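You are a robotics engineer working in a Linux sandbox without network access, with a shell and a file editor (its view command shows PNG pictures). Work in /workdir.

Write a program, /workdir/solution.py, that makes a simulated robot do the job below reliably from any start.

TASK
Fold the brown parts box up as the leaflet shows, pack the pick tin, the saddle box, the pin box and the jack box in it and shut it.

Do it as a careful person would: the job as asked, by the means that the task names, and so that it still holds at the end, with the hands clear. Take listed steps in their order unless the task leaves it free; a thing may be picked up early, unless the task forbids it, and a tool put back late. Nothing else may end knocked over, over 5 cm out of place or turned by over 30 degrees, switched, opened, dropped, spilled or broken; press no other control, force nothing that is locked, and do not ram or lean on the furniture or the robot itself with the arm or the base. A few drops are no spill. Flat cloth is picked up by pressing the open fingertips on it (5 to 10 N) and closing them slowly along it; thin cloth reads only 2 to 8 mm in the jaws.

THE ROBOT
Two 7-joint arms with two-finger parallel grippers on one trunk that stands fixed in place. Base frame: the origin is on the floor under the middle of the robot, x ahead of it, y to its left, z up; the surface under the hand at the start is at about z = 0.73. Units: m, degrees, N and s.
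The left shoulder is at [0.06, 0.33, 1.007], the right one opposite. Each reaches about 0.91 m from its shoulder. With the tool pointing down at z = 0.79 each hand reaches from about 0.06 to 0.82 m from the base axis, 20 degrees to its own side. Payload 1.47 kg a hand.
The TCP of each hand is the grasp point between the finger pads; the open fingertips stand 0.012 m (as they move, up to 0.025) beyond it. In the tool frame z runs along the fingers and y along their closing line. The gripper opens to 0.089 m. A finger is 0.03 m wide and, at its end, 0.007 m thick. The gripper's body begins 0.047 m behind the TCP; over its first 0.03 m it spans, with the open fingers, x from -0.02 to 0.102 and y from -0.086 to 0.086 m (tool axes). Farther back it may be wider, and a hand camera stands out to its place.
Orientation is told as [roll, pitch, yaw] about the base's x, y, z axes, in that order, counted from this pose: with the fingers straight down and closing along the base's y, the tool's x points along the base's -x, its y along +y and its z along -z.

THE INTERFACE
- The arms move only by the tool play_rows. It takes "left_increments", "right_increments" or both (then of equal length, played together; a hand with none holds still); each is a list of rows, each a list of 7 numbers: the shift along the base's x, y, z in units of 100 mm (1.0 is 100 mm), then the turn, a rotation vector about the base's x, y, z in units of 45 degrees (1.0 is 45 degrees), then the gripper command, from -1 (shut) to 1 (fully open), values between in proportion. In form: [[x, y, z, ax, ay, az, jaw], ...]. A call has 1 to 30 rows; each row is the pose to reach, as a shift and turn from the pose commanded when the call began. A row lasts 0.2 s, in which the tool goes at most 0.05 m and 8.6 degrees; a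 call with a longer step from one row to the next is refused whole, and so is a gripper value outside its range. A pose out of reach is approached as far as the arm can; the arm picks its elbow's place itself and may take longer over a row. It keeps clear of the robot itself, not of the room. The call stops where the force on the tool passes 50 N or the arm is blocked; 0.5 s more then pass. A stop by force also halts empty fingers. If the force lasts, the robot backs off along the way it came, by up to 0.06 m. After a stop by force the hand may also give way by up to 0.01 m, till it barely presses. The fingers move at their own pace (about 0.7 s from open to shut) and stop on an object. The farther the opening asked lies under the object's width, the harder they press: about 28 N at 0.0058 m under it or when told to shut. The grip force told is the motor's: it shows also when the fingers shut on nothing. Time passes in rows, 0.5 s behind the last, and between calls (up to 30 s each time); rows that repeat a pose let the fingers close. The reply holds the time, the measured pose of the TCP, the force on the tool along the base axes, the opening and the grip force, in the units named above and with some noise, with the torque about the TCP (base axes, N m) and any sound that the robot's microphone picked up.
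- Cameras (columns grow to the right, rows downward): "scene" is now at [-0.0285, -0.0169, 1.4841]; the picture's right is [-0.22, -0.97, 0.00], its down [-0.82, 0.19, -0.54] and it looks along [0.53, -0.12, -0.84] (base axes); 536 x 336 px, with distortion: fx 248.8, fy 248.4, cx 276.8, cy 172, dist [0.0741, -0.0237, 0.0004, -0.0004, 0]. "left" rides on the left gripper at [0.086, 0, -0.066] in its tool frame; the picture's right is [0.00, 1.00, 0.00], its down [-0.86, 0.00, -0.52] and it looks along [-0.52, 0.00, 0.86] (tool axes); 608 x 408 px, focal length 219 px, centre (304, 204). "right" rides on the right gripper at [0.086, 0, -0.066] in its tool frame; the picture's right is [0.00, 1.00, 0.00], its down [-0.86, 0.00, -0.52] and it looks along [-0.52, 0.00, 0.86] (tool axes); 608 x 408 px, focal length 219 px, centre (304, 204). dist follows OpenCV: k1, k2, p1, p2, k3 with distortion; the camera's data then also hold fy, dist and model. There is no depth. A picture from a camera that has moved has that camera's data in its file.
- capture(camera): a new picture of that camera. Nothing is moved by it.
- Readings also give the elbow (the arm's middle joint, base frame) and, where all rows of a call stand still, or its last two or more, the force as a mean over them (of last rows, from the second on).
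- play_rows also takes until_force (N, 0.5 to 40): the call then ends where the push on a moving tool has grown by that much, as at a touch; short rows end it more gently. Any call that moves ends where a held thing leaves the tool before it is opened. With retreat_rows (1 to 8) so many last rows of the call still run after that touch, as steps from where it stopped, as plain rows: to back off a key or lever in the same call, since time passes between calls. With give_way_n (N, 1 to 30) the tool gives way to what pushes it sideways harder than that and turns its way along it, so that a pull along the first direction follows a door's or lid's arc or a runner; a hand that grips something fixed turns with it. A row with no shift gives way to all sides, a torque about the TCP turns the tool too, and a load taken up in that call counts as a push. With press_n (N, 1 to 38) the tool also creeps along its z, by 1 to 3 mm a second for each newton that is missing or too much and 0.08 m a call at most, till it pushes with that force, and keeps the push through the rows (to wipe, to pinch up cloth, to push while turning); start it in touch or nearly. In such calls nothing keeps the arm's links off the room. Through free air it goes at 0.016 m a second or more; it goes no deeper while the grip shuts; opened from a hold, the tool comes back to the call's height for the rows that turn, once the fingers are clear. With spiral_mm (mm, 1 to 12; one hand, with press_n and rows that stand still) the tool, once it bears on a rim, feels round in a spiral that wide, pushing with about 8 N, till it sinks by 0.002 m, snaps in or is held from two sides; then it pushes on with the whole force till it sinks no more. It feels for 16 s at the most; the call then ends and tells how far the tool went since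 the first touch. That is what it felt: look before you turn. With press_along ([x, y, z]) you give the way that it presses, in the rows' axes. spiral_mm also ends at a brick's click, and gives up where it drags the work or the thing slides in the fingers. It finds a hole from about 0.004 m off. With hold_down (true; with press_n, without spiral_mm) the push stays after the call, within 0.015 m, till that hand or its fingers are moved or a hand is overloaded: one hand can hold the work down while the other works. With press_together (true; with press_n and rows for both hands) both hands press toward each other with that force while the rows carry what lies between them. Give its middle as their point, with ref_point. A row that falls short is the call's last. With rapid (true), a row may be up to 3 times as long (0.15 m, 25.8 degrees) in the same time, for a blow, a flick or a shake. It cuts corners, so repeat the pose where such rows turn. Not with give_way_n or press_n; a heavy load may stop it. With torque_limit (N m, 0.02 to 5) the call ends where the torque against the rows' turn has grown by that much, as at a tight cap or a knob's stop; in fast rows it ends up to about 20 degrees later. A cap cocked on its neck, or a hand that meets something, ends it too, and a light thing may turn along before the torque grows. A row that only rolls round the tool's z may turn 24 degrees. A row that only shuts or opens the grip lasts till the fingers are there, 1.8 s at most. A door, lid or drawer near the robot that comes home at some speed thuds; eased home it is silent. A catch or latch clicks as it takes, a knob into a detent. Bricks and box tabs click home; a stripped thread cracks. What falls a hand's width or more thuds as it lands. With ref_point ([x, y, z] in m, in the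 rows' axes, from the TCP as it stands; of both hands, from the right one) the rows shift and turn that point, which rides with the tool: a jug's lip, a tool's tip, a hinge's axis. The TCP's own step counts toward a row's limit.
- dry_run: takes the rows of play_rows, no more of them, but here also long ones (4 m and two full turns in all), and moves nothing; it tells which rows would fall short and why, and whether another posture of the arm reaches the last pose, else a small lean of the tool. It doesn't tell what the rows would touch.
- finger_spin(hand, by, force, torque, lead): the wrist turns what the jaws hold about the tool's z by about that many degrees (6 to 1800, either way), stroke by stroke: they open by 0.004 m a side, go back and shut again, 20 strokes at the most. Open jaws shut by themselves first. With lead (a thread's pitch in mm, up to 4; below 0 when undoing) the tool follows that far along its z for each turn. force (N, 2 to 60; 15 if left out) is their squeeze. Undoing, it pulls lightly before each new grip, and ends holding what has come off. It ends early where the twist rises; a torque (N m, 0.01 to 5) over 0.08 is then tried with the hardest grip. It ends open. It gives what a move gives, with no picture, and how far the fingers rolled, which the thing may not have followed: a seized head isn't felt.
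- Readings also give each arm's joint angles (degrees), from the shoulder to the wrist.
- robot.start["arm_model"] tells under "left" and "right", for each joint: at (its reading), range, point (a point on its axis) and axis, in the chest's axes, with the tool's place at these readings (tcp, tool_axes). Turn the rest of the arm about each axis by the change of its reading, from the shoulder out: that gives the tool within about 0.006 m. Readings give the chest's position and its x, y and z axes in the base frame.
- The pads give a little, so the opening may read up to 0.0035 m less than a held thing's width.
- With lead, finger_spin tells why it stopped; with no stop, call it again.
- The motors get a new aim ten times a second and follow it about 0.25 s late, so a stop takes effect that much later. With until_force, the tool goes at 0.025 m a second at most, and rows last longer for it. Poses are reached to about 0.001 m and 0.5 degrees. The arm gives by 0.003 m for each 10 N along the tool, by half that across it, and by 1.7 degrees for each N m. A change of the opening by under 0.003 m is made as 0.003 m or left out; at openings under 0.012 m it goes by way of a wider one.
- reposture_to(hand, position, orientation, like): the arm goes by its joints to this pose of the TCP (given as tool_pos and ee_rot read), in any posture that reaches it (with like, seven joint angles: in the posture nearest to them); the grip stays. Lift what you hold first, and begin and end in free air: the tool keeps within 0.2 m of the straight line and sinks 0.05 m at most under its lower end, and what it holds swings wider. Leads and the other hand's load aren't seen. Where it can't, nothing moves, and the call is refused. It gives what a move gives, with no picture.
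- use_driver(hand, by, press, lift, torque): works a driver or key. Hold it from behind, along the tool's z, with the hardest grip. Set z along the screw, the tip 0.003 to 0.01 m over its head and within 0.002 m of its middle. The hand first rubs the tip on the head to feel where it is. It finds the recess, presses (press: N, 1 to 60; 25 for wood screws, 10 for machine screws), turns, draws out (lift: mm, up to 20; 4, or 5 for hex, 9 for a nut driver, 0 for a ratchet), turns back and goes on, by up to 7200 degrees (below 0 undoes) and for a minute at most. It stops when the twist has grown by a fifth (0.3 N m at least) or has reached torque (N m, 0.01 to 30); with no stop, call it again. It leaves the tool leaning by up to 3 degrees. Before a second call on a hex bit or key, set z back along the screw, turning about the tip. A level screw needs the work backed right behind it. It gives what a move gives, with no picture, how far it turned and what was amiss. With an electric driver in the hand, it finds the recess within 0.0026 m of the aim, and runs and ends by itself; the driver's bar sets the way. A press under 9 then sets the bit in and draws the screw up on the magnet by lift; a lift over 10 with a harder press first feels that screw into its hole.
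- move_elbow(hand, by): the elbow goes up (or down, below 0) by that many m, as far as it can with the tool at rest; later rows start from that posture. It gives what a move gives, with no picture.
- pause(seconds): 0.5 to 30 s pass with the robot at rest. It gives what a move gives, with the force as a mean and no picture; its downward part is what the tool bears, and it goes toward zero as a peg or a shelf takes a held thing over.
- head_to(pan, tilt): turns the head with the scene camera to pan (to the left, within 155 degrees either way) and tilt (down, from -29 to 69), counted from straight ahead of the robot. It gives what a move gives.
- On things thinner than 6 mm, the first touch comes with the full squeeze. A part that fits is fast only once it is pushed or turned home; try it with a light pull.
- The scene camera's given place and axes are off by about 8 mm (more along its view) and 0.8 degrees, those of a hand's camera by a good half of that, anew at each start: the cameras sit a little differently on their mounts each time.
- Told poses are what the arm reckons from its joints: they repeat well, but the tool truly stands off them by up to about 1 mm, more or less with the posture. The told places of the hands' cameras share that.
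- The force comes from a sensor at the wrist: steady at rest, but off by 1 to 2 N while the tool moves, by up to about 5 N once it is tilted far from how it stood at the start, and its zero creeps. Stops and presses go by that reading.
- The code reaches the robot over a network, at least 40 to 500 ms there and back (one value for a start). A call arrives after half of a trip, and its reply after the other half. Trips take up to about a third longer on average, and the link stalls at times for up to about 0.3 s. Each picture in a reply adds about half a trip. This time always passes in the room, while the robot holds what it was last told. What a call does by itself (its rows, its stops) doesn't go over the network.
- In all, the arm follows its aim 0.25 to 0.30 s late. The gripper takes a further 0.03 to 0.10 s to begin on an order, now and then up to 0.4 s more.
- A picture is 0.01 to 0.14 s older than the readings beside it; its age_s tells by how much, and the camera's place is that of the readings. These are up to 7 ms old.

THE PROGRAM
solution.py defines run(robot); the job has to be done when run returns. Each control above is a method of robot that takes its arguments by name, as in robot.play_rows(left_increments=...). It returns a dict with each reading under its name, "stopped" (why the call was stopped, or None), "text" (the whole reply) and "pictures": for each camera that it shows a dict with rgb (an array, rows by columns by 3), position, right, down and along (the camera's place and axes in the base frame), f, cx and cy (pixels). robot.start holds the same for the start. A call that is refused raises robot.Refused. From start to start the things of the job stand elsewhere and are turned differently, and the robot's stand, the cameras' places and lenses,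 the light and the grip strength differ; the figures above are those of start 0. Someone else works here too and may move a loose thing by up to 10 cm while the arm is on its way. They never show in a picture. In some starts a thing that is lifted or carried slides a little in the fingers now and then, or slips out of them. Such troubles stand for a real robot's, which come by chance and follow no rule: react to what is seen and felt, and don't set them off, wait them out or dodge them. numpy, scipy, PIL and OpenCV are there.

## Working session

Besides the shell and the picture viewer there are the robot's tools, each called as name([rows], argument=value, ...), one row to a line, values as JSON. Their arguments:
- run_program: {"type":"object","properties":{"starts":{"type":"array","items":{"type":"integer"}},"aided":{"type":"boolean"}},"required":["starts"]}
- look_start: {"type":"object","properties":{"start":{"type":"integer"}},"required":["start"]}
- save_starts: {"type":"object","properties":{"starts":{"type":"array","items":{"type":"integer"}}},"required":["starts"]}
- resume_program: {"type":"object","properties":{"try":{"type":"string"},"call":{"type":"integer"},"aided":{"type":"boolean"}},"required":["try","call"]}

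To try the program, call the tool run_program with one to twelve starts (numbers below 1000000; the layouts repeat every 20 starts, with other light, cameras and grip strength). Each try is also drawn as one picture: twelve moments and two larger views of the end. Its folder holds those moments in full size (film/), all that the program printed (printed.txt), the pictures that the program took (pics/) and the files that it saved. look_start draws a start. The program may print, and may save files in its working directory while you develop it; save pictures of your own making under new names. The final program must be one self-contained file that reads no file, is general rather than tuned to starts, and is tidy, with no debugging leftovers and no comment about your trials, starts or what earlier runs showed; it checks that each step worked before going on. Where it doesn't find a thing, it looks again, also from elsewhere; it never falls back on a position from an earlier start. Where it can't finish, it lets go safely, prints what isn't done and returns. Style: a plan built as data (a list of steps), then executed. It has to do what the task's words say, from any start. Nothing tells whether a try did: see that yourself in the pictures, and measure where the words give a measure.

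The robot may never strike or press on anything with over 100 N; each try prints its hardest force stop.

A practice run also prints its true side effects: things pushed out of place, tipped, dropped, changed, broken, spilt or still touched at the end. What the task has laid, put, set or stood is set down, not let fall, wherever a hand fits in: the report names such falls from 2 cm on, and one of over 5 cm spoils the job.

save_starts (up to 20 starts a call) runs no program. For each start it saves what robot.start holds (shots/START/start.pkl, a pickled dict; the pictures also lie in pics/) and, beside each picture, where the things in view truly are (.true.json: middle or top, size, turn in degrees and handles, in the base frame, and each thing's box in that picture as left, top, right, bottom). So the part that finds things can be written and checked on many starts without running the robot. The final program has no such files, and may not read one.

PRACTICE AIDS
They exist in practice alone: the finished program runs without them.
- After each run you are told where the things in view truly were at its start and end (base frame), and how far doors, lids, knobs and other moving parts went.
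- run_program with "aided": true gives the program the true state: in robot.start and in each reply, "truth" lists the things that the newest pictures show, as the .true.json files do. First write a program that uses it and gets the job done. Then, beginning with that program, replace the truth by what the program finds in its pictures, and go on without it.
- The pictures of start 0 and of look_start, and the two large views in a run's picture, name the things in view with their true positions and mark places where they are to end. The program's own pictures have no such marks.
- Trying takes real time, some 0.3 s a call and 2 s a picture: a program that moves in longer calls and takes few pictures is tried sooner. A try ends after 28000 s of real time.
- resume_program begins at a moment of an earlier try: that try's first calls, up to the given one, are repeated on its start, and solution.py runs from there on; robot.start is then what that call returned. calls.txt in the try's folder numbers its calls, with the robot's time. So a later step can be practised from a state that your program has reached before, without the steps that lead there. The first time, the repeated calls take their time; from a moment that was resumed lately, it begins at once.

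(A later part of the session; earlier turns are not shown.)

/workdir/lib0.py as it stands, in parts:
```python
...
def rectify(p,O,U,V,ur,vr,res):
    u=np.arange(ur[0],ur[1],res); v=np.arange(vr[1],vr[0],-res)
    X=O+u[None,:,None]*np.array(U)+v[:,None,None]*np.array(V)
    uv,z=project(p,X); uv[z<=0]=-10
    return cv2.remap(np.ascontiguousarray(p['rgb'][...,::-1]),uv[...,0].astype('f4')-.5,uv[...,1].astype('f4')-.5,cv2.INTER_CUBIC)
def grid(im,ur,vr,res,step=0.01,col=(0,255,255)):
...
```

run_program(starts=[0], aided=true)

```text
start 0: the program ran to its end; ended at 82 s after 46 calls; force stops 0; side effects: parts box left side is still touched; picture: runs/016_start0/film.png
truly, at the start (base frame, m): brown parts box middle [0.424, 0.0, 0.731], turned -104.0 degrees; pick tin middle [0.458, -0.197, 0.738], turned 12.0 degrees; brown parts box inside top [0.425, -0.001, 0.733], turned -104.0 degrees; saddle box middle [0.362, -0.173, 0.738], turned 10.0 degrees; pin box middle [0.55, -0.21, 0.738], turned -13.0 degrees; jack box middle [0.416, -0.293, 0.739], turned -17.0 degrees; brown parts box left side middle [0.45, 0.108, 0.731], turned to 0.0 degrees (shut 90.0, open 0.0); brown parts box left back ear middle [0.541, 0.085, 0.731], turned to 0.0 degrees (shut 90.0, open 0.0); brown parts box back wall middle [0.515, -0.022, 0.731], turned to -0.0 degrees (shut 90.0, open 0.0); brown parts box left front ear middle [0.358, 0.13, 0.731], turned to -0.0 degrees (shut 90.0, open 0.0); brown parts box front wall middle [0.332, 0.022, 0.731], turned to -0.0 degrees (shut 90.0, open 0.0); brown parts box wall top middle [0.305, 0.029, 0.731], turned to -0.0 degrees (shut 90.0, open 0.0); thumb nut middle [0.508, -0.572, 0.896], turned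 -90.0 degrees; brown parts box left lid wing middle [0.627, 0.053, 0.731], turned to 0.0 degrees (shut 90.0, open 0.0); brown parts box lid middle [0.601, -0.044, 0.731], turned to -0.0 degrees (shut 90.0, open 0.0); brown parts box right side middle [0.397, -0.108, 0.731], turned to 0.0 degrees (shut 90.0, open 0.0)
truly, at the end (base frame, m): brown parts box middle [0.424, -0.001, 0.732], turned -104.0 degrees; pick tin middle [0.458, -0.197, 0.738], turned 12.0 degrees; brown parts box inside top [0.425, -0.002, 0.734], turned -104.0 degrees; saddle box middle [0.361, -0.174, 0.738], turned 10.0 degrees; pin box middle [0.55, -0.21, 0.738], turned -13.0 degrees; jack box middle [0.416, -0.293, 0.739], turned -17.0 degrees; brown parts box left side middle [0.441, 0.071, 0.755], turned to 119.5 degrees (shut 90.0, open 0.0); brown parts box left back ear middle [0.532, 0.05, 0.755], turned to -1.0 degrees (shut 90.0, open 0.0); brown parts box left front ear middle [0.349, 0.094, 0.755], turned to -1.1 degrees (shut 90.0, open 0.0); brown parts box front wall middle [0.332, 0.021, 0.732], turned to 0.0 degrees (shut 90.0, open 0.0); brown parts box back wall middle [0.515, -0.023, 0.732], turned to -0.0 degrees (shut 90.0, open 0.0); brown parts box wall top middle [0.305, 0.027, 0.732], turned to 0.0 degrees (shut 90.0, open 0.0); brown parts box inner wall middle [0.279, 0.034, 0.732], turned to 0.0 degrees (shut 90.0, open 0.0); brown parts box right side middle [0.398, -0.109, 0.732], turned to 0.5 degrees (shut 90.0, open 0.0); brown parts box left lid wing middle [0.627, 0.053, 0.733], turned to 0.0 degrees (shut 90.0, open 0.0); brown parts box lid middle [0.601, -0.044, 0.732], turned to 0.0 degrees (shut 90.0, open 0.0)
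truly, parts that move: brown parts box left side turns from 90 (shut) to 0 (open) degrees: 0 at the start, 0 to 142.1 on the way, 119.5 at the end; brown parts box left back ear turns from 90 (shut) to 0 (open) degrees: 0 at the start, -8.9 to 0.1 on the way, -1 at the end; brown parts box back wall turns from 90 (shut) to 0 (open) degrees: -0 at the start, -0 to 0.1 on the way, -0 at the end; brown parts box left front ear turns from 90 (shut) to 0 (open) degrees: -0 at the start, -8.8 to -0 on the way, -1.1 at the end; brown parts box front wall turns from 90 (shut) to 0 (open) degrees: -0 at the start, -0 to 0.1 on the way, 0 at the end; brown parts box wall top turns from 90 (shut) to 0 (open) degrees: -0 at the start, -0 to -0 on the way, 0 at the end; brown parts box left lid wing turns from 90 (shut) to 0 (open) degrees: 0 at the start, 0 to 0 on the way, 0 at the end; brown parts box lid turns from 90 (shut) to 0 (open) degrees: -0 at the start, -0.1 to -0 on the way, 0 at the end
press  | r tip [424.8   0.5 739.4] aimerr [0. 0. 0.] F [-7.7 -5.5 28.9] w 0.0
down  [56.7  4.2  0.5] [ 0.3  0.1 -0.1] 0.0501 [-0.04, 0.04, 0.0]
table stopped in row 4 (left hand): the force on the tool changed  [56.5  0.6  1. ] [ 0.1  0.2 -0.1] 0.0501 [-0.01, 0.01, 0.0]
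edge stopped in row 5 (left hand): the force on the tool changed  [51.4  0.5 -0.4] [0.1 0.2 0. ] 0.0501 [-0.01, 0.01, 0.0]
load  [49.4  0.3 -0.6] [10.3  0.2 -1.4] 0.0516 [0.17, -0.03, -0.14]
lift  [40.8 27.9 -0.9] [10.7  2.2  2. ] 0.0516 [0.34, 0.07, -0.13]
 box ([0.424, 0.0, 0.731], -104.0, 0) LS=33
off  [46.3 39.8  0.3] [ 0.6  0.5 -0.5] 0.0501 [0.0, 0.04, -0.02]
 box ([0.424, 0.0, 0.731], -104.0, 0) LS=11
in  [42.7  6.1 -0.4] [ 3.9  0.4 -0.8] 0.0248 [0.07, 0.07, -0.1]
up  [12.9 21.9 -0.1] [ 4.   0.8 -0.8] 0.0252 [0.0, 0.06, -0.03]
 box ([0.425, 0.0, 0.731], -104.0, 0) LS=66
grip  [10.5 22.5  0.2] [4.5 5.  0.7] 0.0032 [0.09, 0.33, -0.24]
90  [ 1.1 24.6 -0.7] [-0.5  3.9 -0. ] 0.0029 [-0.16, -0.06, 0.03]
held box ([0.425, -0.002, 0.731], -104.0, 0) LS=89
rel box ([0.423, -0.006, 0.732], -104.0, 0) LS=45
110  [-7.4 27.1 -2.9] [-1.2  8.   1.4] 0.0032 [0.01, -0.18, 0.13]
held box ([0.427, -0.001, 0.731], -103.0, 0) LS=110
rel box ([0.424, -0.012, 0.732], -102.0, 0) LS=56
130  [-13.7  22.2  -1.6] [-2.7  7.4  1.6] 0.0029 [0.16, -0.13, -0.03]
held box ([0.427, 0.001, 0.731], -103.0, 0) LS=130
rel box ([0.424, -0.012, 0.731], -102.0, 0) LS=68
145  [-16.6  17.2  -1.1] [-0.7  6.9  2.2] 0.0036 [-0.3, -0.03, -0.19]
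held box ([0.426, 0.0, 0.731], -103.0, 0) LS=142 LFE=-9 LBE=-9
rel box ([0.423, -0.009, 0.731], -103.0, 0) LS=88 LFE=-1 LBE=-1
later box ([0.423, -0.01, 0.731], -103.0, 0) LS=86 LFE=-1 LBE=-1
time 52.357471227645874
```

```bash
cd /workdir
python3 - <<'E'
from lib0 import *
ims=[]
for s in (0,1,2,4,8,9,12,17):
    d=pickle.load(open(f'shots/{s}/start.pkl','rb'))
    ur=(-.75,.65); vr=(.05,1.0); res=.002
    im=rectify(d['pictures']['scene'],np.array([0,0,.73]),[0,-1,0],[1,0,0],ur,vr,res)
    im=grid(im,ur,vr,res,step=.1); cv2.putText(im,str(s),(30,40),0,.9,(0,0,255),2)
    ims.append(cv2.resize(im,None,fx=.72,fy=.72,interpolation=cv2.INTER_AREA))
ims.append(ims[0]*0)
cv2.imwrite('v/a.png',np.vstack([np.hstack(ims[i:i+3]) for i in (0,3,6)]))
E
```

```text
(no output)
```

View /workdir/v/a.png

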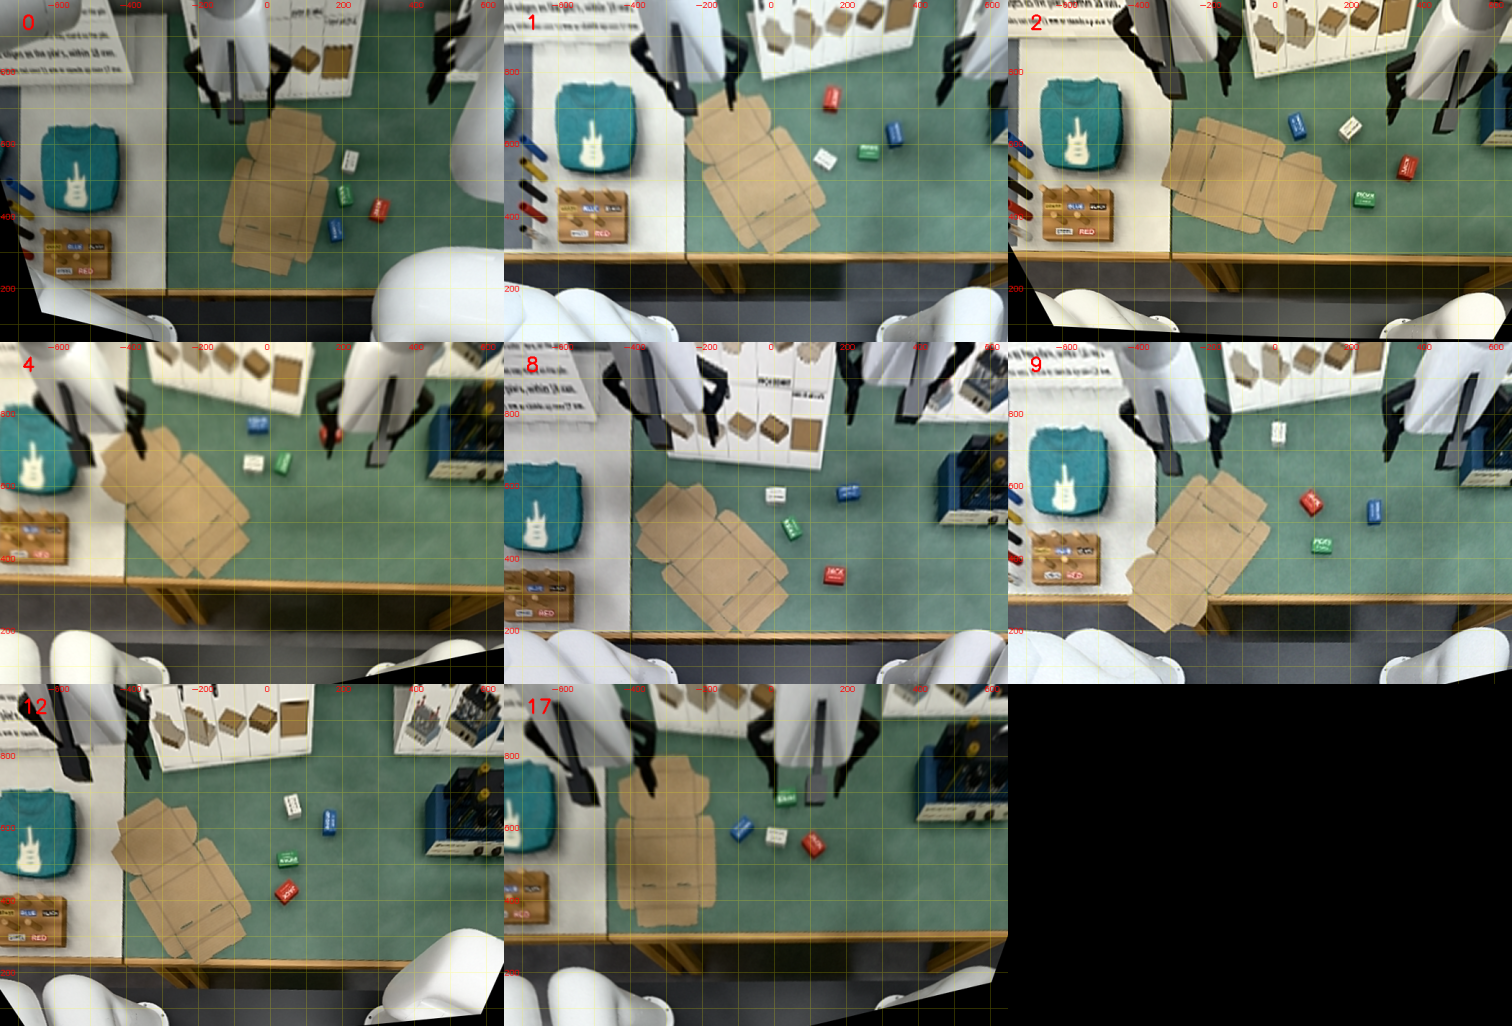

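```bash
cd /workdir && cat mk.sh && cat src/motion.py && cat src/dev.py && cat exp.py
```

```text
#!/bin/bash
cd /workdir; cat src/motion.py src/dev.py exp.py > solution.py
import numpy as np
import cv2
from scipy.spatial.transform import Rotation as Rot

MM = 1e-3
DOWN = np.diag([-1.0, 1.0, -1.0])
FULL = 0.0889


def rot(axis, deg):
    return Rot.from_euler(axis, deg, degrees=True).as_matrix()


def tip_length(gap):
    side = 0.03547 - (FULL - gap) / 2
    return 0.012 + np.sqrt(0.055 ** 2 - side ** 2) - 0.04204


class Pose:
    """A hand's pose: the point between the fingers' ends, the tool's axes and the opening."""

    def __init__(self, tip, axes, gap):
        self.tip, self.axes, self.gap = np.array(tip, float), np.array(axes, float), float(gap)

    @property
    def tcp(self):
        return self.tip - self.axes[:, 2] * tip_length(self.gap)

    def shifted(self, by):
        return Pose(self.tip + by, self.axes, self.gap)

    def opened(self, gap):
        return Pose(self.tip, self.axes, gap)

    def toward(self, other, part):
        turn = Rot.from_matrix(other.axes @ self.axes.T).as_rotvec()
        return Pose(self.tip + part * (other.tip - self.tip), Rot.from_rotvec(part * turn).as_matrix() @ self.axes,
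                    self.gap + part * (other.gap - self.gap))


def angle_between(a, b):
    return np.degrees(Rot.from_matrix(a @ b.T).magnitude())


class Chain:
    """One arm's kinematics, in the base frame."""

    def __init__(self, model, chest, chest_axes):
        self.zero, self.limits = np.radians(model["at"]), np.radians(model["range"])
        self.points = chest + np.array(model["point"]) @ chest_axes
        self.spin = np.array(model["axis"]) @ chest_axes
        self.spin /= np.linalg.norm(self.spin, axis=1)[:, None]
        self.tcp = chest + np.array(model["tcp"]) @ chest_axes
        self.axes = Rot.from_matrix((np.array(model["tool_axes"]) @ chest_axes).T).as_matrix()

    def forward(self, q):
        turns = Rot.from_rotvec(self.spin * (q - self.zero)[:, None]).as_matrix()
        r, t, points, spins = np.eye(3), np.zeros(3), [], []
        for turn, point, spin in zip(turns, self.points, self.spin):
            points.append(r @ point + t)
            spins.append(r @ spin)
            r, t = r @ turn, t + r @ (point - turn @ point)
        return r @ self.tcp + t, r @ self.axes, np.array(points), np.array(spins)

    def solve(self, pose, q, rest, margin=0.1):
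        """Joint angles that reach the pose, drawn toward the rest posture; None if there are none near q."""
        weight = np.array([0.3, 0.3, 1.0, 0.0, 0.3, 0.1, 0.02])
        for step in range(80):
            tcp, axes, points, spins = self.forward(q)
            error = np.r_[pose.tcp - tcp, 0.3 * Rot.from_matrix(pose.axes @ axes.T).as_rotvec()]
            if step > 25 and np.linalg.norm(error) < 5e-4:
                return q
            jac = np.vstack([np.cross(spins, tcp - points).T, 0.3 * spins.T])
            inverse = jac.T @ np.linalg.inv(jac @ jac.T + 1e-4 * np.eye(6))
            change = inverse @ error + (step < 25) * 0.5 * (np.eye(7) - inverse @ jac) @ (weight * (rest - q))
            change *= min(1.0, 0.4 / (np.abs(change).max() + 1e-9))
            q = np.clip(q + change, self.limits[:, 0] + margin, self.limits[:, 1] - margin)
        return None

    def posture(self, pose):
        """An elbow-up posture with a straight forearm and the last joint well inside its range."""
        reach = pose.tcp - 0.25 * pose.axes[:, 2] - self.points[0]
        swing = np.arctan2(reach[1], reach[0]) * self.spin[0, 2]
        rest = np.r_[swing, np.radians([15, 0, 115, 0, 60, 0])]
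        best = None
        for roll in (0, 2, -2):
            for bend in (1, -0.6):
                q = self.solve(pose, np.r_[rest[:5], bend, roll], rest)
                if q is not None:
                    cost = np.sum(np.array([0.3, 0.3, 1, 0, 0.5, 0.1, 0.1]) * (q - rest) ** 2)
                    if best is None or cost < best[0]:
                        best = cost, q
        return None if best is None else np.degrees(best[1])


class Arms:
    def __init__(self, robot):
        self.robot, self.last = robot, robot.start
        chest, chest_axes = np.array(self.last["chest position"]), np.array(self.last["chest axes"])
        self.chain = {h: Chain(m, chest, chest_axes) for h, m in self.last["arm_model"].items()}
        self.aim = {h: self.measured(h) for h in ("left", "right")}

    def measured(self, hand, gap=None):
        axes = Rot.from_euler("xyz", self.last[hand + "_ee_rot"], degrees=True).as_matrix() @ DOWN
        gap = min(FULL, max(0.0, self.last[hand + "_opening"])) if gap is None else gap
        return Pose(np.array(self.last[hand + "_tool_pos"]) + axes[:, 2] * tip_length(gap), axes, gap)

    def force(self, hand):
        return np.array(self.last[hand + "_ft_force"])

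    def rows(self, hand, poses):
        base = self.aim[hand]
        return [[*map(float, (p.tcp - base.tcp) * 10),
                 *map(float, Rot.from_matrix(p.axes @ base.axes.T).as_rotvec(degrees=True) / 45),
                 float(np.clip(2 * p.gap / FULL - 1, -1, 1))] for p in poses]

    def play(self, poses, **options):
        count = len(next(iter(poses.values())))
        for first in range(0, count, 30):
            part = {h: p[first:first + 30] for h, p in poses.items()}
            self.last = self.robot.play_rows(**{h + "_increments": self.rows(h, p) for h, p in part.items()}, **options)
            short = [v for k, v in self.last.items() if "out of reach" in k]
            why = self.last["stopped"] or (short[0] if short else None)
            for h, p in part.items():
                self.aim[h] = self.measured(h, p[-1].gap) if why or "press_n" in options else p[-1]
            if short:
                print("SHORT", short)
            if why:
                break
        return why

    def move(self, ways, speed=0.2, turn=40.0, rest=0, **options):
        ways = {h: w if isinstance(w, list) else [w] for h, w in ways.items()}
        length = max(len(w) for w in ways.values())
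        ways = {h: [self.aim[h]] + w + [w[-1]] * (length - len(w)) for h, w in ways.items()}
        poses = {h: [] for h in ways}
        for i in range(length):
            seconds = max(max(np.linalg.norm(w[i + 1].tcp - w[i].tcp) / speed, np.linalg.norm(w[i + 1].tip - w[i].tip) / speed,
                              angle_between(w[i + 1].axes, w[i].axes) / turn,
                              abs(w[i + 1].gap - w[i].gap) / 0.1) for w in ways.values())
            n = max(1, int(np.ceil(seconds / 0.2 - 1e-6)))
            for h, w in ways.items():
                poses[h] += [w[i].toward(w[i + 1], (k + 1) / n) for k in range(n)]
        return self.play({h: p + [p[-1]] * rest for h, p in poses.items()}, **options)

    def jump(self, hand, pose, like=None):
        angles = Rot.from_matrix(pose.axes @ DOWN).as_euler("xyz", degrees=True)
        tcp = pose.opened(self.aim[hand].gap).tcp
        like = self.chain[hand].posture(pose) if like is None else like
        more = {} if like is None else {"like": [float(v) for v in like]}
        self.last = self.robot.reposture_to(hand=hand, position=[float(v) for v in tcp], orientation=[float(v) for v in angles], **more)
        self.aim[hand] = self.measured(hand, self.aim[hand].gap)

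import pickle, time
np.set_printoptions(precision=1, suppress=True, linewidth=200)
def truth(robot, cams=('scene',)):
    out={}
    for c in cams:
        r=robot.capture(camera=c)
        for t in r['truth']['things'] if isinstance(r['truth'],dict) else r['truth']: out[t['name'].replace('brown parts box ','')]=t
    return out
SH={'left side':'LS','right side':'RS','left front ear':'LFE','right front ear':'RFE','left back ear':'LBE','right back ear':'RBE','front wall':'FW','wall top':'WT','inner wall':'IW','back wall':'BW','lid':'LID','left lid wing':'LW','right lid wing':'RW','lid flap':'FL'}
def show(tag,T):
    b=T.get('brown parts box')
    print(tag,'box',b and (b['centre'],b['yaw'],b['tilt']),' '.join(f"{v}={T[k]['now']:.0f}" for k,v in SH.items() if k in T and abs(T[k]['now'])>.5))
def st(A,tag,hands=('left','right')):
    print(tag,(A.last['stopped'] or '')[:18],*[f"| {h[0]} tip {A.measured(h).tip*1e3} aimerr {(A.aim[h].tcp-A.measured(h).tcp)*1e3} F {A.force(h)} w {A.last[h+'_opening']*1e3:.1f}" for h in hands])

L,R='left','right'
PIV={'left side':(-86.5,0),'right side':(86.5,0),'back wall':(0,69.1),'front wall':(0,-69.1)}
class Fr:
    def __init__(s,xy,yaw): s.o=np.array([xy[0],xy[1],.73]); s.yaw=yaw; s.R=rot('z',yaw)
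    def p(s,x,y,z): return s.o+s.R@np.array([x,y,z])*MM
    def pose(s,x,y,z,axes,gap=0): return Pose(s.p(x,y,z),s.R@axes,gap*MM)
    def inv(s,p): return s.R.T@(p-s.o)/MM
def frame(T):
    b=T['brown parts box']; pts=[((0,0),b['centre'][:2])]+[(v,T[k]['pivot'][:2]) for k,v in PIV.items() if k in T]
    a=np.array([p[0] for p in pts])*MM; c=np.array([p[1] for p in pts])
    am,cm=a.mean(0),c.mean(0); H=(a-am).T@(c-cm); yaw=np.degrees(np.arctan2(H[0,1]-H[1,0],H[0,0]+H[1,1])) if len(pts)>2 else b['yaw']
    yaw=b['yaw']+np.clip((yaw-b['yaw']+180)%360-180,-.5,.5)
    return Fr(cm-rot('z',yaw)[:2,:2]@am,yaw)
def cs(a): return np.cos(np.radians(a)),np.sin(np.radians(a))
class Hinge:
    def __init__(s,F,at,out,cam=1):
        s.o=F.p(*at,0); s.out=F.R@np.array([*out,0.]); s.up=np.array([0,0,1.]); s.al=np.cross(s.up,s.out); s.cam=cam
    def pose(s,d,z,lean,gap,t=0,ref=1):
        c,n=cs(lean); zt=-(n*s.out+c*s.up); e=-c*s.out+n*s.up; y=s.cam*e
        return Pose(s.o+(d*s.out+z*s.up+t*s.al+ref*e*gap/2)*MM,np.c_[np.cross(y,zt),y,zt],gap*MM)
    def where(s,A,h,ref=1):
        m=A.measured(h); p=m.tip-ref*s.cam*m.axes[:,1]*m.gap/2-s.o
        return np.array([p@s.out,p[2],p@s.al])/MM
    def f(s,A,h): f=A.force(h); return np.array([f@s.out,f[2],f@s.al])
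def run(robot):
    A=Arms(robot); t0=time.time()
    F=frame(truth(robot))
    ax=rot('y',25)@rot('z',0)@DOWN@rot('z',180)
    A.move({L:Pose([.42,.28,.85],DOWN,0.03),R:A.aim[R].opened(0)})
    A.jump(R,F.pose(0,0,60,ax))
    A.move({R:F.pose(0,0,11,ax)}); A.move({R:A.aim[R]},rest=5,press_n=30,hold_down=True,press_along=[0,0,-1]); st(A,'press',[R])
    H=Hinge(F,(-86.5,0),(-1,0),cam=1)
    def pr(tag): print(tag,(A.last['stopped'] or '')[:60],H.where(A,L),H.f(A,L),A.last['left_opening'],A.last['left_wrist_torque'])
    l0=5; g=50
    A.jump(L,H.pose(58,60,l0,g))
    A.move({L:[H.pose(58,20,l0,g),H.pose(57,4,l0,g)]},speed=.1); pr('down')
    A.move({L:H.pose(57,-4,l0,g)},speed=.01,until_force=2); pr('table'); z0=H.where(A,L)[1]
    A.move({L:H.pose(45,z0-.3,l0,g)},speed=.01,until_force=4); pr('edge'); e=H.where(A,L)[0]
    A.move({L:H.pose(e-10,z0-.3,l0,g)},speed=.03); pr('load')
    def arc(a,r,lean,gap,under=1.2): return H.pose(e-49.5+r*cs(a)[0]+under*cs(a)[1],z0+1.2+r*cs(a)[1]-under*cs(a)[0],lean,gap)
    A.move({L:[arc(a,40,l0+a*.8,g) for a in (6,12,18,24,30,36,42)]},speed=.04); pr('lift'); show('',truth(robot))
    A.move({L:arc(42,58,38,g)},speed=.05); pr('off'); show('',truth(robot))
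    A.move({L:H.pose(e+6,6,38,24)},speed=.1)
    A.move({L:H.pose(e-12,6,38,24)},speed=.04); pr('in'); 
    A.move({L:[arc(a,r,l,24,1.5) for a,r,l in ((25,36,38),(40,30,38),(55,25,35),(70,22,20))]},speed=.04); pr('up'); show('',truth(robot))
    def at(a,gap,r=22): return H.pose(r*cs(a)[0],1.5+r*cs(a)[1],90-a,gap,ref=0)
    A.move({L:at(70,0)},rest=2); pr('grip')
    A.move({R:[A.aim[R].shifted([0,0,.05]),F.pose(300,0,150,ax)]})
    a0=70
    for a in (90,110,130,145):
        A.move({L:[at(x,0) for x in np.linspace(a0,a,6)]},rest=2); pr(a); show('held',truth(robot))
        a0=a-25
        A.move({L:[at(x,0) for x in np.linspace(a,a0,4)]}); A.move({L:at(a0,40)}); show('rel',truth(robot))
        if a==145: robot.pause(seconds=20); show('later',truth(robot))
        A.move({L:at(a0,0)},rest=1)
    print('time',time.time()-t0)
```

```bash
cd /workdir && cat lib0.py && ls runs shots/0 shots/0/pics start0/pics v | head -150
```

```text
import numpy as np, cv2, pickle, json
from scipy.spatial.transform import Rotation as Rot
R0=np.diag([-1.,1,-1])
def rpy2R(o): return Rot.from_euler('xyz',o,degrees=True).as_matrix()@R0
def R2rpy(R): return Rot.from_matrix(R@R0.T).as_euler('xyz',degrees=True)
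def rz(a): return Rot.from_euler('z',a,degrees=True).as_matrix()
def rx(a): return Rot.from_euler('x',a,degrees=True).as_matrix()
def ry(a): return Rot.from_euler('y',a,degrees=True).as_matrix()
def project(p,X):
    d=np.asarray(X,float)-p['position']
    z=d@p['along']; x=d@p['right']/z; y=d@p['down']/z
    if 'dist' in p and p.get('dist') is not None:
        k1,k2,p1,p2,k3=p['dist']; r2=x*x+y*y; s=1+k1*r2+k2*r2**2+k3*r2**3
        x,y=x*s+2*p1*x*y+p2*(r2+2*x*x), y*s+p1*(r2+2*y*y)+2*p2*x*y
    return np.stack([p['f']*x+p['cx'],p.get('fy',p['f'])*y+p['cy']],-1),z
def rectify(p,O,U,V,ur,vr,res):
    u=np.arange(ur[0],ur[1],res); v=np.arange(vr[1],vr[0],-res)
    X=O+u[None,:,None]*np.array(U)+v[:,None,None]*np.array(V)
    uv,z=project(p,X); uv[z<=0]=-10
    return cv2.remap(np.ascontiguousarray(p['rgb'][...,::-1]),uv[...,0].astype('f4')-.5,uv[...,1].astype('f4')-.5,cv2.INTER_CUBIC)
def grid(im,ur,vr,res,step=0.01,col=(0,255,255)):
    im=im.copy(); o=im.copy()
    for u in np.arange(np.ceil(ur[0]/step-1e-6)*step,ur[1],step):
        x=int(round((u-ur[0])/res)); cv2.line(o,(x,0),(x,im.shape[0]),col,1)
    for v in np.arange(np.ceil(vr[0]/step-1e-6)*step,vr[1],step):
        y=int(round((vr[1]-v)/res)); cv2.line(o,(0,y),(im.shape[1],y),col,1)
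    im=cv2.addWeighted(im,.75,o,.25,0)
    for u in np.arange(np.ceil(ur[0]/step/2-1e-6)*step*2,ur[1],step*2):
        cv2.putText(im,f'{u*1000:.0f}',(int((u-ur[0])/res)-8,10),0,.35,(0,0,255),1)
    for v in np.arange(np.ceil(vr[0]/step/2-1e-6)*step*2,vr[1],step*2):
        cv2.putText(im,f'{v*1000:.0f}',(0,int((vr[1]-v)/res)+4),0,.35,(0,0,255),1)
    return im
runs:
002_start0
003_start0
004_start0
005_start0
006_start0
007_start0
008_start0
009_start0
010_start0
011_start0
012_start0
013_start0
014_start0
015_start0
016_start0

shots/0:
pics
start.pkl

shots/0/pics:
000_left.json
000_left.png
000_left.true.json
000_right.json
000_right.png
000_right.true.json
000_scene.json
000_scene.png
000_scene.true.json

start0/pics:
000_left.json
000_left.png
000_right.json
000_right.png
000_scene.json
000_scene.png

v:
a.png
all_a.png
all_b.png
b.png
leaf.png
s0_left.png
s0_right.png
s0_scene.png
```

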